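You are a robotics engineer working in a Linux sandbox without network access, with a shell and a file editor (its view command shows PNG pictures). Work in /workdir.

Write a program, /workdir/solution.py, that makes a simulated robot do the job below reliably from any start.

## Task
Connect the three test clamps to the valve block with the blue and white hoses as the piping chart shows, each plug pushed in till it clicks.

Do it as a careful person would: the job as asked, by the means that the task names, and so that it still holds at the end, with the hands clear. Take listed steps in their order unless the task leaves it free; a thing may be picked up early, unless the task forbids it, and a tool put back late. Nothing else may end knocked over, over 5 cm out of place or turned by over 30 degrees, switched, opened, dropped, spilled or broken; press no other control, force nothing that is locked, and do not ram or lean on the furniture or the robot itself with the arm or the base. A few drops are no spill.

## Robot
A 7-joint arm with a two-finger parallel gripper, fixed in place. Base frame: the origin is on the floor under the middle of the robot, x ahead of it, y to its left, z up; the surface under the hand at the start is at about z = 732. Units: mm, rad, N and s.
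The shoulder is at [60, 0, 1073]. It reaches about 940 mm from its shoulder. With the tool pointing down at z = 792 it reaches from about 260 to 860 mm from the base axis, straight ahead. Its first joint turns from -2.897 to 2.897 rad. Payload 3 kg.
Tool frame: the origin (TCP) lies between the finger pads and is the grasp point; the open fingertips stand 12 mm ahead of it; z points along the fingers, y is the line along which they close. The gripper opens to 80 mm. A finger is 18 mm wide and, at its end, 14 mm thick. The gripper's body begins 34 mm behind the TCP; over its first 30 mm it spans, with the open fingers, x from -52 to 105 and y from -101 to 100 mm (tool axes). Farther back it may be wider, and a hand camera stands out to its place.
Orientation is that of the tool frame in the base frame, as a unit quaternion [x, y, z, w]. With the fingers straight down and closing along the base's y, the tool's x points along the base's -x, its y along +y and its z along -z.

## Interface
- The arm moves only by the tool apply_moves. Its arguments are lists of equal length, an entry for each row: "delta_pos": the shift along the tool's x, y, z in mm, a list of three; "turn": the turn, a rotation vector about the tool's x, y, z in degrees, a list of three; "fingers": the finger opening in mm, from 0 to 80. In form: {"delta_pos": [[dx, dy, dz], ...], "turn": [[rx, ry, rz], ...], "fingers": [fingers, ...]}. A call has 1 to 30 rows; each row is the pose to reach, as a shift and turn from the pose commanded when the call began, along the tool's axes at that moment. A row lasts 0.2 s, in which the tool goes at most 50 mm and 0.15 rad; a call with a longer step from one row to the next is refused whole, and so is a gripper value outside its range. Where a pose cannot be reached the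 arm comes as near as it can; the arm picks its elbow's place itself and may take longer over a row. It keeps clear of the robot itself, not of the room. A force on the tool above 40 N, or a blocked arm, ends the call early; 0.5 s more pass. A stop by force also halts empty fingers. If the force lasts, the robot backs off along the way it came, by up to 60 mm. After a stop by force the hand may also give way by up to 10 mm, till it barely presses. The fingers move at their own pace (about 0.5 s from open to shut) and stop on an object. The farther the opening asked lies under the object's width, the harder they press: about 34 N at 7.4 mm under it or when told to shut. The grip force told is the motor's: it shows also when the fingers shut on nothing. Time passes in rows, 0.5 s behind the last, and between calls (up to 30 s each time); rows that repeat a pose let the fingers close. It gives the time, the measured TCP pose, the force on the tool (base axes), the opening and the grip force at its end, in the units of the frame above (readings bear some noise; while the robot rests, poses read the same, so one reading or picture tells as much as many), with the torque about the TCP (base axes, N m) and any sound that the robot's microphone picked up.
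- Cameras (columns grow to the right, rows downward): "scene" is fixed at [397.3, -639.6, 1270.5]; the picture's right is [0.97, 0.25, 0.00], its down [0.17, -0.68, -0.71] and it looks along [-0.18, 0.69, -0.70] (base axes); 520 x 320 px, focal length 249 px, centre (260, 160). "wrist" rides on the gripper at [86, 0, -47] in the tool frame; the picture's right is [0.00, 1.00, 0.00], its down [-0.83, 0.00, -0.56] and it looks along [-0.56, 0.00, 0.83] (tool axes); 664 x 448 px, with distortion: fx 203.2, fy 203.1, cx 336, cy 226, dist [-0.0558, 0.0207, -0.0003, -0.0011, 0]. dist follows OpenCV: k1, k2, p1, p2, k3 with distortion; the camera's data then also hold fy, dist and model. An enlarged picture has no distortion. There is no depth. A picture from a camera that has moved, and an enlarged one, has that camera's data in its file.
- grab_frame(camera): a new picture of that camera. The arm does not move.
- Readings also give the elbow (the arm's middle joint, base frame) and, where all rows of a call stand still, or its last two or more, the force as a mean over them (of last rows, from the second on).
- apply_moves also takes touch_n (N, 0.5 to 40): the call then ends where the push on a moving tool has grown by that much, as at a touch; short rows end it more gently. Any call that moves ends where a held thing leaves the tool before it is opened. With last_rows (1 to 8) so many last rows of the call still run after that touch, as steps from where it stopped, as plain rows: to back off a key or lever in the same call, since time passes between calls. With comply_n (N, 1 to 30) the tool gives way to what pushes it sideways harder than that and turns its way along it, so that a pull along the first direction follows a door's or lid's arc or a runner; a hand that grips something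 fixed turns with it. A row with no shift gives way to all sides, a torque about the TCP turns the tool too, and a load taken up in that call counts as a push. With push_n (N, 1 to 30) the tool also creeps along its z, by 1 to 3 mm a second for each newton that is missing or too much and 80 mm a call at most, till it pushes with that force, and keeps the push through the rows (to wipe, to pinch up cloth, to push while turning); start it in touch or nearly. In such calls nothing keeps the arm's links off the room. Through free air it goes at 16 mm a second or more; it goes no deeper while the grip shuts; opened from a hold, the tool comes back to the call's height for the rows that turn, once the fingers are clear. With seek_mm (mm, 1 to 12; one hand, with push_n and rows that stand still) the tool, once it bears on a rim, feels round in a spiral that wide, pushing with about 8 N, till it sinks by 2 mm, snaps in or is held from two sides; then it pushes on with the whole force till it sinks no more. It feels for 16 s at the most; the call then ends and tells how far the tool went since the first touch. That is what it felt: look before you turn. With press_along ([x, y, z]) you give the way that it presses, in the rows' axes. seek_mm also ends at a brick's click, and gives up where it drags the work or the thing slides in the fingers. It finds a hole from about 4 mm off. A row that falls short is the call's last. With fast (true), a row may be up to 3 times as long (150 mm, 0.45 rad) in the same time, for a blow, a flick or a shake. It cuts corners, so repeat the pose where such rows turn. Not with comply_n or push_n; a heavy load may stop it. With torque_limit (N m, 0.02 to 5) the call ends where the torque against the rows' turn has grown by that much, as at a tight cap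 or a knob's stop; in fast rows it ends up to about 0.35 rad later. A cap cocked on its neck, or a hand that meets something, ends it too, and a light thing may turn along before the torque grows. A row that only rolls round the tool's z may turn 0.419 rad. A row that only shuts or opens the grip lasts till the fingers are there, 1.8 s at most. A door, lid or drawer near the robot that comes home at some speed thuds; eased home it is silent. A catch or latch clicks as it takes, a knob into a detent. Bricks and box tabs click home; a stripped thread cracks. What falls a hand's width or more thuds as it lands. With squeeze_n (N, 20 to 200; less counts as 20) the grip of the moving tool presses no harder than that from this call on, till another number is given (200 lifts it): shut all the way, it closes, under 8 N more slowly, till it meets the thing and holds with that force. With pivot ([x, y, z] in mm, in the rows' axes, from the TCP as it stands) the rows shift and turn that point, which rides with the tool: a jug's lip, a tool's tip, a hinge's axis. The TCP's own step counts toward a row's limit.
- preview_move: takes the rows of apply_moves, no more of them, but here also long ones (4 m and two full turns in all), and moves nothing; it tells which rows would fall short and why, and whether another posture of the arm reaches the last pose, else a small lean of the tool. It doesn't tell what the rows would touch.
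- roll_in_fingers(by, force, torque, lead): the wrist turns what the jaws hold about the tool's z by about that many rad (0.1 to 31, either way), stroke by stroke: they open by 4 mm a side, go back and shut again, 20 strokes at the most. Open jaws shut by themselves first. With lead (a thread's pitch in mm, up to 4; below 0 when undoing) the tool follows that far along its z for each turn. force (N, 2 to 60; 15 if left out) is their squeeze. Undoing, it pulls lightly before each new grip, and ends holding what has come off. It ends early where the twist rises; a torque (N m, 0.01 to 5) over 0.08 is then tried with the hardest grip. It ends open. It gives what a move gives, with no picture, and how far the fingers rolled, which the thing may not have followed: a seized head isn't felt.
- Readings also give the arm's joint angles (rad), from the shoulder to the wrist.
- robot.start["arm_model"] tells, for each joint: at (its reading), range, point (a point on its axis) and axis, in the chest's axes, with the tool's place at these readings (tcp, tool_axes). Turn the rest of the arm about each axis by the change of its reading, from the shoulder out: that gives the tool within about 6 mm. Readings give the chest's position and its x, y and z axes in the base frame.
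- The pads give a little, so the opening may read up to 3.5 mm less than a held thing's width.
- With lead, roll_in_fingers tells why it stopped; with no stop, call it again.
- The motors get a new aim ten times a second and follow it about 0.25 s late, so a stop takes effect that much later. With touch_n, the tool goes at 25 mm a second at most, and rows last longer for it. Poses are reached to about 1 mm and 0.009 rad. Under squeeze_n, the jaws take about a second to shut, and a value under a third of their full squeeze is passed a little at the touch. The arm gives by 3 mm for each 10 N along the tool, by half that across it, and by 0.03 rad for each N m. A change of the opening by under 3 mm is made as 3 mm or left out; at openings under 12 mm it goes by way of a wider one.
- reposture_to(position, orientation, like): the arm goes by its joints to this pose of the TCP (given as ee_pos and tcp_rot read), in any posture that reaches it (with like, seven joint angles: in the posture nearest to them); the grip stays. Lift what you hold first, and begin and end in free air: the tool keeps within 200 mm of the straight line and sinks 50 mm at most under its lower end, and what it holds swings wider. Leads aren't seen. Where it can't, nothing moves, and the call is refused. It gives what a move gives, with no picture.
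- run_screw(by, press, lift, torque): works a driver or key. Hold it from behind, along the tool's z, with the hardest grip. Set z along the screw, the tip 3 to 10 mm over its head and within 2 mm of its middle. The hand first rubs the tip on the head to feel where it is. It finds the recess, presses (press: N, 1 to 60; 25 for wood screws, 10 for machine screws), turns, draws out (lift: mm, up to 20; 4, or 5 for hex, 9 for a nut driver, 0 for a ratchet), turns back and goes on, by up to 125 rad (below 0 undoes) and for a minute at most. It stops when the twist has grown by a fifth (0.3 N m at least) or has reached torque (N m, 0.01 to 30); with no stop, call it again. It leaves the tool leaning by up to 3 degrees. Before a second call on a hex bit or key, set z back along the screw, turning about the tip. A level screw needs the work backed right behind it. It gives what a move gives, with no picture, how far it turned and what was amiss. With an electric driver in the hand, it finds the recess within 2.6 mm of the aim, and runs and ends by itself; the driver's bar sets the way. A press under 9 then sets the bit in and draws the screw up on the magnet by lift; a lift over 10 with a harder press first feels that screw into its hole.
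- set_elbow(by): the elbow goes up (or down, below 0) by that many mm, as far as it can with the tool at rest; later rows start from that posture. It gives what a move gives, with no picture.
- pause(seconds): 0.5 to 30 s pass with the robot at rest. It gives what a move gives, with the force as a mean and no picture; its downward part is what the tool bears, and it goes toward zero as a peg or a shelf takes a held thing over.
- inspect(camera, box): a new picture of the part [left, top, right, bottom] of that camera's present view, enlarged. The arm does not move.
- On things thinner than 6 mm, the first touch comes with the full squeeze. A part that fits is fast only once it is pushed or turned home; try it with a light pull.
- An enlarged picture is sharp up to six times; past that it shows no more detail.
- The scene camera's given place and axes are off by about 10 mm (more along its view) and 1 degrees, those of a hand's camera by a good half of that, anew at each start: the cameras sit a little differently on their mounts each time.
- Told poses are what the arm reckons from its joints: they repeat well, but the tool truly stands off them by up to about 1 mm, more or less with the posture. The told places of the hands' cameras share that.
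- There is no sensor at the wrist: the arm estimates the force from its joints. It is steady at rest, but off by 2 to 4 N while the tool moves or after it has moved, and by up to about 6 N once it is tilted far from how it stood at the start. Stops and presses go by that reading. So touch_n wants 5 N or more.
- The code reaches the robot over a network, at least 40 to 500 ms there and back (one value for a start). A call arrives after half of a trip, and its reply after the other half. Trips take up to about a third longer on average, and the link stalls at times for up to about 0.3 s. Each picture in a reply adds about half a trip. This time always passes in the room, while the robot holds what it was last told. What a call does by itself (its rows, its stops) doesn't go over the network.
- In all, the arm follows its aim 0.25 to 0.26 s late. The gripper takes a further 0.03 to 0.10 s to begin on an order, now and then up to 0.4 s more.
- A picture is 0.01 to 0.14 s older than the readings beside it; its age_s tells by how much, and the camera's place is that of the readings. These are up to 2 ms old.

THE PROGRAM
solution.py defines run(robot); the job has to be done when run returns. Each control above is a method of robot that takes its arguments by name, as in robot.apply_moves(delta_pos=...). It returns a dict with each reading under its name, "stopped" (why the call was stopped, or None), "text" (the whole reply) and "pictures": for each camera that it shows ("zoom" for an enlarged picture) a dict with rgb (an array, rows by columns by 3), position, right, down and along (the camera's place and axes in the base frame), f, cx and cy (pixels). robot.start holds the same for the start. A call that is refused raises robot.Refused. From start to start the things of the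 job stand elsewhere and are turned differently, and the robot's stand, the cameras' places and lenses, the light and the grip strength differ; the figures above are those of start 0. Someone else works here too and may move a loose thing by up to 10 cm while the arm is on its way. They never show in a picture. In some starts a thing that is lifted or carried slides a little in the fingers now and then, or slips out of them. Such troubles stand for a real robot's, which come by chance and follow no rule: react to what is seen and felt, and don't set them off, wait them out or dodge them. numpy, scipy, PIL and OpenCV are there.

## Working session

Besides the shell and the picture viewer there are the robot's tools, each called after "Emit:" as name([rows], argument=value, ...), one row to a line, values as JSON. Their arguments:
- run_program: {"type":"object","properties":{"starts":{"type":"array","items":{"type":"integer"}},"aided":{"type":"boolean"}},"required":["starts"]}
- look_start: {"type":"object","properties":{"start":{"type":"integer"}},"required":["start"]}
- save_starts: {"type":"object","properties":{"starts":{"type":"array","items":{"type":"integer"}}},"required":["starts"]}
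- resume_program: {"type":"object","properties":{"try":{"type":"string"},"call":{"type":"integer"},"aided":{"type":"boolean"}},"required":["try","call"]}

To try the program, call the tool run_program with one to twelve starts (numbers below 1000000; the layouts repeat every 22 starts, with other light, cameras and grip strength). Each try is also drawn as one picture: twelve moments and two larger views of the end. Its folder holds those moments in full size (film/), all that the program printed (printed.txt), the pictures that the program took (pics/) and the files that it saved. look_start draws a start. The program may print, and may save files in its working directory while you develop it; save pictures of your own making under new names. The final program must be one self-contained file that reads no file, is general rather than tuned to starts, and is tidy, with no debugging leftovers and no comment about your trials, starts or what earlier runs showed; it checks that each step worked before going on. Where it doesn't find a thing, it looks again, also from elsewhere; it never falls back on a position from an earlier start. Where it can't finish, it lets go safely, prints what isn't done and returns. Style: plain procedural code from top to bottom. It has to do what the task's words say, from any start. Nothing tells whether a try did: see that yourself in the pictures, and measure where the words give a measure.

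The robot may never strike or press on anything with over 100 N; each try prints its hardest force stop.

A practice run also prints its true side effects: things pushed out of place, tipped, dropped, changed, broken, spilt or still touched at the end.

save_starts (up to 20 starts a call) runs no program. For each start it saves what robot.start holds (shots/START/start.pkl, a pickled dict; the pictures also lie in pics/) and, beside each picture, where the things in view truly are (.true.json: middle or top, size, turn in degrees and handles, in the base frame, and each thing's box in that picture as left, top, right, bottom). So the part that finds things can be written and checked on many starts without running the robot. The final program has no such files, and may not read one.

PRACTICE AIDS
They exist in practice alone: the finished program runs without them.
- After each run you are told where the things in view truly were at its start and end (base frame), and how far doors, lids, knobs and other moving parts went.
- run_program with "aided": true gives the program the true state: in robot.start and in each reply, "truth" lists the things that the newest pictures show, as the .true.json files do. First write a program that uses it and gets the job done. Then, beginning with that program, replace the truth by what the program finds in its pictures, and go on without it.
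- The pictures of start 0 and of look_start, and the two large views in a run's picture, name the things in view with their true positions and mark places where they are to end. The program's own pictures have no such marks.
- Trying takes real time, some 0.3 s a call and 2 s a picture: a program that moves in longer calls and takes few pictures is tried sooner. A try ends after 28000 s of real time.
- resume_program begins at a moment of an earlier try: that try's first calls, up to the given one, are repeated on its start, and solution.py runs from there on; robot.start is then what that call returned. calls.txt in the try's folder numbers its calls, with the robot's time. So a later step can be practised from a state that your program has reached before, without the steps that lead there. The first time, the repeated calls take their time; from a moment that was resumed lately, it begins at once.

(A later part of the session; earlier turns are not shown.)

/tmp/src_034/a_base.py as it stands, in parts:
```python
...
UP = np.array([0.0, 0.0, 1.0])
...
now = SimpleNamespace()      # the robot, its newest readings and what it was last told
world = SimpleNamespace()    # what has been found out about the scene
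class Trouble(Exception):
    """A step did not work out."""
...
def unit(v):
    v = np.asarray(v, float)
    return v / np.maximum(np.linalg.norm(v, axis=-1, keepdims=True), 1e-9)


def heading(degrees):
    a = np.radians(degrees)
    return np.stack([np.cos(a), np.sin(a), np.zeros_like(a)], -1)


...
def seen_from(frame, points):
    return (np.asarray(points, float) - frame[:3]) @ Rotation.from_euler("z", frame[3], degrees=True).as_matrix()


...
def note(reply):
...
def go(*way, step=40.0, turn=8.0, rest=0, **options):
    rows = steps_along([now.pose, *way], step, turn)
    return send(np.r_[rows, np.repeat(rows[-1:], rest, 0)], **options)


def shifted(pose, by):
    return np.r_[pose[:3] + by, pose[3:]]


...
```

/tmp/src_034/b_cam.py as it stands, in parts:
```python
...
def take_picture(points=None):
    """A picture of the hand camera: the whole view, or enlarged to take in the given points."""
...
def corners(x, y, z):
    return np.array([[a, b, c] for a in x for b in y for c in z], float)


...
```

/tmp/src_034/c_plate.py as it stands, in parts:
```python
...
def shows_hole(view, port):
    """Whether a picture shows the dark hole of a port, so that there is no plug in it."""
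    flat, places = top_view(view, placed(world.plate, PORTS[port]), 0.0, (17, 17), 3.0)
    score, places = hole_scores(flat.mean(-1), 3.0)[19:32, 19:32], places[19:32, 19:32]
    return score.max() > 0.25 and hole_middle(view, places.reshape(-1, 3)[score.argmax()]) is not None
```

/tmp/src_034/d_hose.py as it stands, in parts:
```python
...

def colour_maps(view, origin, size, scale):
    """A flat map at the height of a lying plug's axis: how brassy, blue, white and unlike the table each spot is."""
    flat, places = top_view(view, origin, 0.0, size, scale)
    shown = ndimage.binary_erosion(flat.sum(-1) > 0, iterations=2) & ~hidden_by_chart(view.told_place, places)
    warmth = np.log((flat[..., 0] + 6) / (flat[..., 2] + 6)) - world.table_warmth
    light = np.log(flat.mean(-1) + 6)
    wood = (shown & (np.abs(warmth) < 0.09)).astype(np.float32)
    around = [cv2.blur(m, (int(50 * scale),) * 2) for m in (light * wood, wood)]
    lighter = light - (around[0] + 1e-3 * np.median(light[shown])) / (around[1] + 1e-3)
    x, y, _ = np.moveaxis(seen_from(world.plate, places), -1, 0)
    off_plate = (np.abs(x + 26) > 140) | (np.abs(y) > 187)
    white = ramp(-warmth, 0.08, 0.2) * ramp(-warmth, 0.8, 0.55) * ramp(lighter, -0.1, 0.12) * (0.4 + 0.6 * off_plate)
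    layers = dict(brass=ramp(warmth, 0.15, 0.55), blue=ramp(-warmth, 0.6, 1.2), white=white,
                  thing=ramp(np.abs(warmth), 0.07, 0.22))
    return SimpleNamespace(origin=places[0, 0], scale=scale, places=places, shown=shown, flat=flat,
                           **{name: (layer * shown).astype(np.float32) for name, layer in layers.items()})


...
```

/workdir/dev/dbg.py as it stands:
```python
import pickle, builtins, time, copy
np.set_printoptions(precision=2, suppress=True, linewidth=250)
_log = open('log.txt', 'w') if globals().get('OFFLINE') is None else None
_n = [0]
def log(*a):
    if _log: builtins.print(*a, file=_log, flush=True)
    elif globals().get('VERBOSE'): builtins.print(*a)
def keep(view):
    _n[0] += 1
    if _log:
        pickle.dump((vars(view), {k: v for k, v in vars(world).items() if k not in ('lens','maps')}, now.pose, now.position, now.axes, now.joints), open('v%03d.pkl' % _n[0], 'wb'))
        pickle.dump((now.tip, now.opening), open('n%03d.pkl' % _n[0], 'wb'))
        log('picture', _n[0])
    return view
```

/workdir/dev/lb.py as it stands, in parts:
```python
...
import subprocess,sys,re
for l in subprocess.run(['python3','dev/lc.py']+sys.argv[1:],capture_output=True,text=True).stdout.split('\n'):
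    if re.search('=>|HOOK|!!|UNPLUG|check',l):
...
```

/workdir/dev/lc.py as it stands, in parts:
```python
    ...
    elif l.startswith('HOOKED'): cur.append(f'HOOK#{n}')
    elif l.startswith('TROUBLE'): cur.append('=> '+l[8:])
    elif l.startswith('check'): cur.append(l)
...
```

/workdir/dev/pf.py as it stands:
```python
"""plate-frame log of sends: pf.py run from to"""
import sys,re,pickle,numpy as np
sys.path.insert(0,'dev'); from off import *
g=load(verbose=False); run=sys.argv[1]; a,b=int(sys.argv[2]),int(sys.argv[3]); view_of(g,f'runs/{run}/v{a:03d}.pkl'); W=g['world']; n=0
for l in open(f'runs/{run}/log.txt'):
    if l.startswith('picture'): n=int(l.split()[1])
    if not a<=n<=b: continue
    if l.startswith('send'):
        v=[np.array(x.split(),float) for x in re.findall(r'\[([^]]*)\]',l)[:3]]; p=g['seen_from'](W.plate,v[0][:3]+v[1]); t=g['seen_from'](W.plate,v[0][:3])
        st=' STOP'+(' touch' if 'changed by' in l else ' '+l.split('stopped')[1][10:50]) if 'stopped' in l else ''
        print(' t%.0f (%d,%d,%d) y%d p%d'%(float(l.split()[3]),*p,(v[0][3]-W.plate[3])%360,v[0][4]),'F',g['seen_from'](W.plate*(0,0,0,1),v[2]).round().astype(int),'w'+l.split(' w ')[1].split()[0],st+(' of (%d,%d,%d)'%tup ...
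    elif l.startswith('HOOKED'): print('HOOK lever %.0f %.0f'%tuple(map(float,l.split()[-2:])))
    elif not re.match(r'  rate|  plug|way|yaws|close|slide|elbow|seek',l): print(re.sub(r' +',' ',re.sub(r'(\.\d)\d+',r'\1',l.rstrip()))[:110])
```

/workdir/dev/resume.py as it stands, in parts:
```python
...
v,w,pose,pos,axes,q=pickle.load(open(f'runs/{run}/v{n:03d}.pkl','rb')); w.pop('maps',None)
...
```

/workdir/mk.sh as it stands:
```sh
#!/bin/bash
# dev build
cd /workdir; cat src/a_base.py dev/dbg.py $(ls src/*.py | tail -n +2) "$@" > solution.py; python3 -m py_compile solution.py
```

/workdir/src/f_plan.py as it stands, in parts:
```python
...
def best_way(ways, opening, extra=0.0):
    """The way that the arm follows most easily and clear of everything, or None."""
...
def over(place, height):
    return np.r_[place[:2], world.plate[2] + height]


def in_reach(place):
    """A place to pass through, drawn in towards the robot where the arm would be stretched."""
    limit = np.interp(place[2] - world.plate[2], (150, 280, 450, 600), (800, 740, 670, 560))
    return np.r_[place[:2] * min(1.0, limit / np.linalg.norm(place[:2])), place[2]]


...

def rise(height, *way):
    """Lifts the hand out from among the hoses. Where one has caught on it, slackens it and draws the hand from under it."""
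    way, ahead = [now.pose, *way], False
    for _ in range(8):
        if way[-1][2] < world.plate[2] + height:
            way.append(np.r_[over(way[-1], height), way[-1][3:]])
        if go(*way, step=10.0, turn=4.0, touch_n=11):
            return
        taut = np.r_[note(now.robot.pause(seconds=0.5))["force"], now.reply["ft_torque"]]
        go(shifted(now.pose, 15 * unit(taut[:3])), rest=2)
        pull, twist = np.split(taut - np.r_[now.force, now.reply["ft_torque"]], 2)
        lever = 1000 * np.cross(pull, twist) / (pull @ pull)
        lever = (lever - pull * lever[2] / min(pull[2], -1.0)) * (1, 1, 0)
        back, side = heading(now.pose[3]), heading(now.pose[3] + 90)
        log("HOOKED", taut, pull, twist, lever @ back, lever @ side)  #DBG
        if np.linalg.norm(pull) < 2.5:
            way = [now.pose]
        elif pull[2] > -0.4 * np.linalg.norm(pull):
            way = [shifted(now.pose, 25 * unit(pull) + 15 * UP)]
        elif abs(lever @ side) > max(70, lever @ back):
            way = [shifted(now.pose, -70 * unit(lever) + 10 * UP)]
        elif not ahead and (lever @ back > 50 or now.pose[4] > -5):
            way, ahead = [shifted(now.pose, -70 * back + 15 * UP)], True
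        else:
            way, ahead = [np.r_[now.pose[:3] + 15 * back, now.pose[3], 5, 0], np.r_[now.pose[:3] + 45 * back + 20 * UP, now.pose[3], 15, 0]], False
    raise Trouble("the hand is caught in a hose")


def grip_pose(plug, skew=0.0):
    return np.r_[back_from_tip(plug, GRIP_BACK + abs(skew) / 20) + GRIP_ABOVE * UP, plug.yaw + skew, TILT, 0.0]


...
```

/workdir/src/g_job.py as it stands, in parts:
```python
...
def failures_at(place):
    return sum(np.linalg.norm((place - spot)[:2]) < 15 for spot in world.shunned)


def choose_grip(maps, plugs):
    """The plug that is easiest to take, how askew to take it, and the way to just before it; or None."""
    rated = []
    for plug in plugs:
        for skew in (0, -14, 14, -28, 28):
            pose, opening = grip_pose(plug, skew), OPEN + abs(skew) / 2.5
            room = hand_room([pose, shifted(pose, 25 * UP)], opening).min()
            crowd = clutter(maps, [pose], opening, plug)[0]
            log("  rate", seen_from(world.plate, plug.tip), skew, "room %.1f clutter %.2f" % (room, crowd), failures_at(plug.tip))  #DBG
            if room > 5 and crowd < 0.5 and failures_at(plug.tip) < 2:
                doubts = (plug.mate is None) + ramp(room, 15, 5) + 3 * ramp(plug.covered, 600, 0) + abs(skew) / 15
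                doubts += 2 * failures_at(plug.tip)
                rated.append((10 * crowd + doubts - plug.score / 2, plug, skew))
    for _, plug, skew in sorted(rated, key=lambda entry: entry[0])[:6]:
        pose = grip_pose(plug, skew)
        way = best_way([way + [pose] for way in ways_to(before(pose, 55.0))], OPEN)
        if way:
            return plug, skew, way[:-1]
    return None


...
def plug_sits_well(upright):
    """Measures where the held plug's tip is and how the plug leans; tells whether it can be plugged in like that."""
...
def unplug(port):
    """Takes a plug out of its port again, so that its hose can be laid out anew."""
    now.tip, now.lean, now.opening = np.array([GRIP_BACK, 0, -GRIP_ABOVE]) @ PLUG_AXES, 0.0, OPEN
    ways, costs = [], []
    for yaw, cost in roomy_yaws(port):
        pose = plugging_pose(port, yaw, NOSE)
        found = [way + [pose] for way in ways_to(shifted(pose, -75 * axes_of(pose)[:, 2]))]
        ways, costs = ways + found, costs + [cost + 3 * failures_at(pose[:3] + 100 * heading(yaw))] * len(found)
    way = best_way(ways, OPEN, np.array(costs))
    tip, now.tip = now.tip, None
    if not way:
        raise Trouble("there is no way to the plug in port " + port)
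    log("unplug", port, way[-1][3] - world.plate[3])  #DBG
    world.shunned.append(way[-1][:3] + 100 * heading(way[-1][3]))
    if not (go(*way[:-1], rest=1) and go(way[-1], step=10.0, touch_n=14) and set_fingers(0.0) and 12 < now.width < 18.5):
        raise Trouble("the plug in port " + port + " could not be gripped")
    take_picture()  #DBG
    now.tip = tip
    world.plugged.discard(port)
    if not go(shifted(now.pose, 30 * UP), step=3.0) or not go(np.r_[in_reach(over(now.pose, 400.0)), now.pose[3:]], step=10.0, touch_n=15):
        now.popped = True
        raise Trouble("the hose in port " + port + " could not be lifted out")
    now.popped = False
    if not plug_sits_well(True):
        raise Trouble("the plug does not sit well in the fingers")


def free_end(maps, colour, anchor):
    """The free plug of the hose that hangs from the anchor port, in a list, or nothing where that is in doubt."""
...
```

```bash
cd /workdir; python3 - <<'E'
p='src/c_plate.py'; s=open(p).read()
s=s.replace("return score.max() > 0.25 and hole_middle","return score.max() > 0.55 and hole_middle")
open(p,'w').write(s)

p='src/f_plan.py'; s=open(p).read()
a=s.index("def rise("); b=s.index("def grip_pose(")
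s=s[:a]+'''def shrug(height):
    """A way that tips the hand back till the camera hangs down, lifts it so that a hose slides off, and rights it; or None."""
    ways, costs = [], []
    for pitch, lift, ahead in corners((-90, -80, -70), (0, 20, 40), (0, 50)):
        tipped = np.r_[now.pose[:3] + lift * UP - ahead * heading(now.pose[3]), now.pose[3], pitch, 0]
        top = over(tipped, max(height, tipped[2] - world.plate[2]) + 60)
        ways.append([tipped, np.r_[top, tipped[3:]], np.r_[top, now.pose[3:]]])
        costs.append(pitch / 2 + lift / 8 + ahead / 12)
    return best_way(ways, now.opening, np.array(costs))


def rise(height, *way):
    """Lifts the hand out from among the hoses. Where one has caught on it, slackens it and draws the hand from under it."""
    way, ahead, shrugged = [now.pose, *way], False, False
    for _ in range(8):
        if way[-1][2] < world.plate[2] + height:
            way.append(np.r_[over(way[-1], height), way[-1][3:]])
        if go(*way, step=10.0, turn=4.0, touch_n=11):
            return
        taut = np.r_[note(now.robot.pause(seconds=0.5))["force"], now.reply["ft_torque"]]
        go(shifted(now.pose, 15 * unit(taut[:3])), rest=2)
        pull, twist = np.split(taut - np.r_[now.force, now.reply["ft_torque"]], 2)
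        lever = 1000 * np.cross(pull, twist) / (pull @ pull)
        lever = (lever - pull * lever[2] / min(pull[2], -1.0)) * (1, 1, 0)
        back, side = heading(now.pose[3]), heading(now.pose[3] + 90)
        log("HOOKED", taut, pull, twist, lever @ back, lever @ side)  #DBG
        escape = shrug(height) if lever @ back > 50 and -60 < now.pose[4] < -20 and not shrugged else None
        shrugged = escape is not None
        if np.linalg.norm(pull) < 2.5:
            way = [now.pose]
        elif escape:
            log("SHRUG", escape[0][4])  #DBG
            way = escape
        elif pull[2] > -0.4 * np.linalg.norm(pull):
            way = [shifted(now.pose, 25 * unit(pull) + 15 * UP)]
        elif abs(lever @ side) > max(70, lever @ back):
            way = [shifted(now.pose, -70 * unit(lever) + 10 * UP)]
        elif not ahead and (lever @ back > 50 or now.pose[4] > -5):
            way, ahead = [shifted(now.pose, -70 * back + 15 * UP)], True
        else:
            way, ahead = [np.r_[now.pose[:3] + 15 * back, now.pose[3], 5, 0], np.r_[now.pose[:3] + 45 * back + 20 * UP, now.pose[3], 15, 0]], False
    raise Trouble("the hand is caught in a hose")


'''+s[b:]
open(p,'w').write(s)

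p='src/g_job.py'; s=open(p).read()
old=s[s.index("    take_picture()  #DBG\n    now.tip = tip"):s.index("    if not plug_sits_well(True):\n        raise Trouble(\"the plug does not sit well in the fingers\")\n\n\ndef free_end")]
new='''    take_picture()  #DBG
    now.heard = ""
    go(shifted(now.pose, 30 * UP), step=3.0)
    if "pop" not in now.heard:
        now.popped = True
        raise Trouble("the plug did not come out of port " + port)
    now.tip, now.popped = tip, False
    world.plugged.discard(port)
    if not go(np.r_[in_reach(over(now.pose, 400.0)), now.pose[3:]], step=10.0, touch_n=15):
        raise Trouble("the hose from port " + port + " could not be lifted out")
'''
s=s.replace(old,new)
s=s.replace("doubts += 2 * failures_at(plug.tip)","doubts += 2 * failures_at(plug.tip) - 4 * on_plate(plug.line).any()")
open(p,'w').write(s)

p='src/d_hose.py'; s=open(p).read()
s=s.replace('''    x, y, _ = np.moveaxis(seen_from(world.plate, places), -1, 0)
    off_plate = (np.abs(x + 26) > 140) | (np.abs(y) > 187)
''','').replace("(0.4 + 0.6 * off_plate)","(1 - 0.6 * on_plate(places))")
s=s.replace('''def colour_maps(''','''def on_plate(places):
    x, y, _ = np.moveaxis(seen_from(world.plate, places), -1, 0)
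    return (np.abs(x + 26) < 140) & (np.abs(y) < 187)


def colour_maps(''')
open(p,'w').write(s)
E
grep -h "HOOKED" runs/034_start12[1468]/log.txt | awk '{print $(NF-1),$NF}' | cut -c1-60 | awk '{printf "%d,%d  ",$1,$2}'; python3 dev/pf.py 034_start126 21 21 | cut -c1-150;  python3 dev/pf.py 034_start128 33 33 | cut -c1-150
```

```text
70,-5  137,46  145,3  20,53  154,-43  137,-32  83,-4  159,-51  155,-5  122,-19  96,14  129,-12  98,-16  127,-17  162,3  111,-79  94,-25  160,145  163,-201  -6,90  2,-45  320,3  101,-30  138,50  picture 21
held 40.0 0.2 -9.4 (-7.4) lean -0.7 clear 0.7 width 14.4
 t188 (63,67,98) y244 p-43 F [0 0 1] w14.4 
 t189 (63,68,89) y244 p-43 F [-2  0  3] w14.4  STOP touch of (63,68,85)
depth 3.0
 t191 (64,68,82) y244 p-43 F [-4  2 19] w14.4 
depth 10.2 [-4. -1. 18.] rock 0 torque 0.0
heard snap
 t193 (63,68,78) y244 p-43 F [ 0  1 14] w14.4 
depth 14.5 [-1. 0. 13.] at rock 0 snap
 t194 (63,68,78) y244 p-43 F [-1  1 17] w14.4 
 t195 (64,68,78) y244 p-43 F [-3  2  6] w14.4 
 t197 (64,68,78) y244 p-43 F [-1  0  3] w29.4 
 t200 (47,38,117) y244 p-43 F [1 5 0] w29.4  STOP touch of (42,21,265)
 t203 (50,50,119) y245 p-43 F [-1  0  0] w29.4 
HOOK lever 321 3
 t209 (59,77,213) y245 p-43 F [-1  1 -5] w29.4  STOP touch of (61,75,265)
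 t211 (55,80,199) y244 p-45 F [ 0 -2  1] w29.4 
HOOK lever 102 -31
 t217 (85,144,264) y244 p-45 F [ 0 -1  0] w29.4 
===== 1B Y IN white 1B
 t222 (91,272,401) y179 p22 F [ 0 -1  1] w29.4 
picture 33
held 39.4 -1.0 -7.3 (-7.3) lean -4.3 clear 0.8 width 14.7
 t386 (-65,135,108) y290 p-40 F [0 1 0] w14.7 
 t388 (-65,135,99) y290 p-40 F [-1  3  4] w14.7  STOP touch of (-65,136,95)
depth 4.2
 t390 (-64,135,93) y290 p-40 F [-3  3 18] w14.5 
depth 10.1 [-3. -0. 18.] rock 0 torque -0.0
heard snap
 t391 (-64,134,88) y290 p-40 F [ 0  1 16] w14.5 
depth 14.9 [ 0. 0. 15.] at rock 0 snap
 t392 (-64,134,88) y290 p-40 F [-1  0 19] w14.5 
 t393 (-63,134,88) y290 p-40 F [-1  2  4] w14.5 
 t395 (-64,134,88) y290 p-40 F [0 3 0] w28.6 
 t402 (-49,92,212) y290 p-40 F [ 1  2 -2] w28.6  STOP touch of (-47,88,265)
 t405 (-45,101,203) y290 p-42 F [-1  2  0] w28.6 
HOOK lever 138 50
 t410 (-69,168,265) y290 p-42 F [2 2 0] w28.6 
===== X OUT 2A blue X OUT
 t416 (43,238,414) y180 p13 F [-1  1  1] w28.6 
```

```bash
cd /workdir; python3 - <<'E'
p='src/f_plan.py'; s=open(p).read()
s=s.replace("way, ahead, shrugged = [now.pose, *way], False, False\n    for _ in range(8):","way, tried = [now.pose, *way], []\n    for _ in range(9):")
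a=s.index("        escape = shrug(height)"); b=s.index('    raise Trouble("the hand is caught')
s=s[:a]+'''        if np.linalg.norm(pull) < 2.5:
            way = [now.pose]
        elif pull[2] > -0.4 * np.linalg.norm(pull):
            way = [shifted(now.pose, 25 * unit(pull) + 15 * UP)]
        elif abs(lever @ side) > max(70, lever @ back):
            way = [shifted(now.pose, -70 * unit(lever) + 10 * UP)]
        elif "ahead" not in tried and (lever @ back > 50 or now.pose[4] > -5):
            way, tried = [shifted(now.pose, -70 * back + 15 * UP)], ["ahead"]
        elif tried == ["ahead"] and (way := shrug(height)):
            log("SHRUG", way[0][4])  #DBG
            tried.append("shrug")
        else:
            way, tried = [np.r_[now.pose[:3] + 15 * back, now.pose[3], 5, 0], np.r_[now.pose[:3] + 45 * back + 20 * UP, now.pose[3], 15, 0]], []
'''+s[b:]
s=s.replace("np.r_[top, now.pose[3:]]])","np.r_[top, now.pose[3], -30, 0]])")
open(p,'w').write(s)
p='dev/lc.py'; s=open(p).read()
s=s.replace("    elif l.startswith('TROUBLE')","    elif l.startswith('SHRUG'): cur.append('SHRUG')\n    elif l.startswith('TROUBLE')")
open(p,'w').write(s)
E
python3 dev/resume.py 034_start121 38 'pass' ; sed -n 176,181p runs/034_start121/calls.txt | cut -c1-150; cat /tmp/tail.py | tail -3 | cut -c1-200
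```

```text
167 426.4 s inspect

176 446.0 s apply_moves
177 447.2 s pause
178 448.5 s apply_moves
179 453.3 s apply_moves
180 454.6 s pause
181 456.2 s apply_moves
    now.robot,now.opening,now.heard,now.tip,now.pose=robot,opening,"",tip,pose
    now.lean=0.; now.popped=False; note(robot.pause(seconds=0.5)); now.pose=pose
    pass
```

```bash
cd /workdir; python3 dev/resume.py 034_start121 38 'now.pose=pose_of(now.position,now.axes); now.opening=OPEN; now.tip=None; world.plugged.add("X OUT")
rise(265.)
look_down_from(0,90,400); take_picture()
print(now.heard)'
```

```text
167 426.4 s inspect
```

Emit:
resume_program(try="034_start121", call=178)

```text
start 121: the program ran to its end; ended at 487 s after 15 calls; force stops 0; side effects: none; picture: runs/037_start121/film.png
truly, at the start (base frame, mm): blue test hose middle [286.0, 565.0, 729.0]; blue hose plug middle [338.0, 640.0, 728.0], turned -21.0 degrees; blue hose plug middle [389.0, 537.0, 728.0], turned -80.0 degrees; blue test hose middle [21.0, 599.0, 724.0]; blue test hose middle [664.0, 233.0, 724.0]; blue hose plug middle [672.0, 346.0, 728.0], turned -105.0 degrees; blue hose plug middle [713.0, 335.0, 728.0], turned -105.0 degrees; white test hose middle [144.0, 607.0, 724.0]; white hose plug middle [240.0, 667.0, 728.0], turned -159.0 degrees; white hose plug middle [255.0, 628.0, 728.0], turned -159.0 degrees; white test hose middle [480.0, 127.0, 724.0]; white hose plug middle [534.0, 227.0, 728.0], turned -129.0 degrees; white hose plug middle [567.0, 200.0, 728.0], turned -129.0 degrees; white test hose middle [628.0, -49.0, 724.0]; white hose plug middle [671.0, 55.0, 728.0], turned -123.0 degrees; white hose plug middle [706.0, 32.0, 728.0], turned -123.0 degrees
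truly, at the end (base frame, mm): blue test hose middle [148.0, 359.0, 759.0]; blue hose plug middle [93.0, 445.0, 728.0], turned 65.0 degrees; blue hose plug middle [209.0, 410.0, 794.0], turned 155.0 degrees; blue test hose middle [363.0, 385.0, 813.0]; blue hose plug middle [293.0, 327.0, 795.0], turned -7.0 degrees; blue hose plug middle [317.0, 492.0, 783.0], turned -12.0 degrees; blue test hose middle [664.0, 233.0, 724.0]; blue hose plug middle [672.0, 346.0, 728.0], turned -105.0 degrees; blue hose plug middle [713.0, 335.0, 728.0], turned -105.0 degrees; white test hose middle [317.0, 392.0, 885.0]; white hose plug middle [351.0, 458.0, 783.0], turned -69.0 degrees; white hose plug middle [326.0, 293.0, 794.0], turned -128.0 degrees; white test hose middle [480.0, 127.0, 724.0]; white hose plug middle [534.0, 227.0, 728.0], turned -129.0 degrees; white hose plug middle [567.0, 200.0, 728.0], turned -129.0 degrees; white test hose middle [628.0, -49.0, 724.0]
```

```bash
cd /workdir; cat runs/037_start121/log.txt | sed 's/  */ /g' | cut -c1-190; ./mk.sh; cp -r src /tmp/src_038
```

```text
send 8 t 451.7 to [266.7 381.1 985.5 -25.02 -41.09 0.25] err [ -4. 0.3 -51.7] F [ 0.1 0.9 -1.3] w 29.4 q [ 0.46 0.04 0.38 2.46 0.81 1.08 -2.43] stopped in row 4: the force on the tool change
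send 3 t 454.3 to [264.25 390.72 922.15 -25.02 -42.93 0.21] err [ 0.55 -0.12 1.15] F [ 3.18 -1.56 1.93] w 29.4 q [ 0.47 0.08 0.39 2.44 0.81 1.04 -2.42] 
HOOKED [ 0.2 1.2 -1.5 0.17 0.43 -0.17] [-2.98 2.76 -3.43] [-0.04 0.25 -0.31] 37.15130869812357 -33.311854854560174
send 21 t 455.9 to [305.03 371.69 985.5 -25.02 15. 0. ] err [-39.43 17.51 -66.1 ] F [ 0.7 -0.6 -3.8] w 29.4 q [ 0.51 0.03 0.41 2.48 0.72 0.92 -2.32] stopped in row 4: the force on the tool c
send 3 t 458.5 to [267.46 388.27 904.54 -24.9 -33.3 -0.21] err [ 0.34 -0.37 0.76] F [ 2.43 -1.61 0.66] w 29.4 q [ 0.51 0.07 0.41 2.48 0.71 0.88 -2.33] 
HOOKED [ 0.4 -0.2 -3.2 0.18 0.48 -0.1 ] [-2.03 1.41 -3.86] [-0.07 0.28 0. ] 55.350245713594624 30.87198524744092
send 15 t 463.5 to [203.97 417.75 985.5 -24.9 -33.3 -0.21] err [ -0.37 -0.35 -45.6 ] F [ 1.9 -1.5 -3.9] w 29.4 q [ 0.58 -0.05 0.48 2.52 0.83 0.91 -2.25] stopped in row 12: the force on the t
send 3 t 466.1 to [208.31 412.43 926.55 -25.06 -34.34 0.12] err [ 0.49 -0.13 0.75] F [ 2.76 -1.75 1.22] w 29.4 q [ 0.58 -0.03 0.48 2.53 0.8 0.87 -2.24] 
HOOKED [ 1.8 -1.9 -5.1 0.43 0.68 -0.22] [-0.96 -0.15 -6.32] [ 0.23 0.51 -0.32] 92.1358712304857 -4.175868097836382
way 0 of 18 cost -43.3 step 0.14 margin 0.51 ends [ 0.42 -0.31 0.59 2.44 0.75 1.19 -2.1 ]
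SHRUG -90.0
send 30 t 475.3 to [ 208.31 412.43 1045.5 -25.06 -74. 0. ] err [-2.31 2.17 0.7 ] F [ 5.5 -1. 0.5] w 29.4 q [ 0.34 -0.02 0.45 2.39 1.12 1.58 -2.42] 
send 11 t 478.2 to [ 208.31 412.43 1045.5 -25.06 -30. 0. ] err [-2.11 2.97 1.2 ] F [ 1.9 -0.9 1.3] w 29.4 q [ 0.4 -0.32 0.62 2.43 0.74 1.18 -2.08] 
way 10 of 24 cost 6.2 step 0.20 margin 0.60 ends [ 0.2 0.35 0.91 1.79 -0.15 1.5 0.38]
send 25 t 484.1 to [ 337.12 464.23 1044.98 -135.19 22. 0. ] err [-2.32 2.77 3.02] F [ 2.26 -1.39 1.27] w 29.4 q [ 0.26 0.34 0.85 1.77 -0.15 1.52 0.39] 
elbow 486.4 [0.94 0.23 0.07 1.79 0.07 1.49 0.21] [-0.22 -0.13 -0.08] None
picture 1
```

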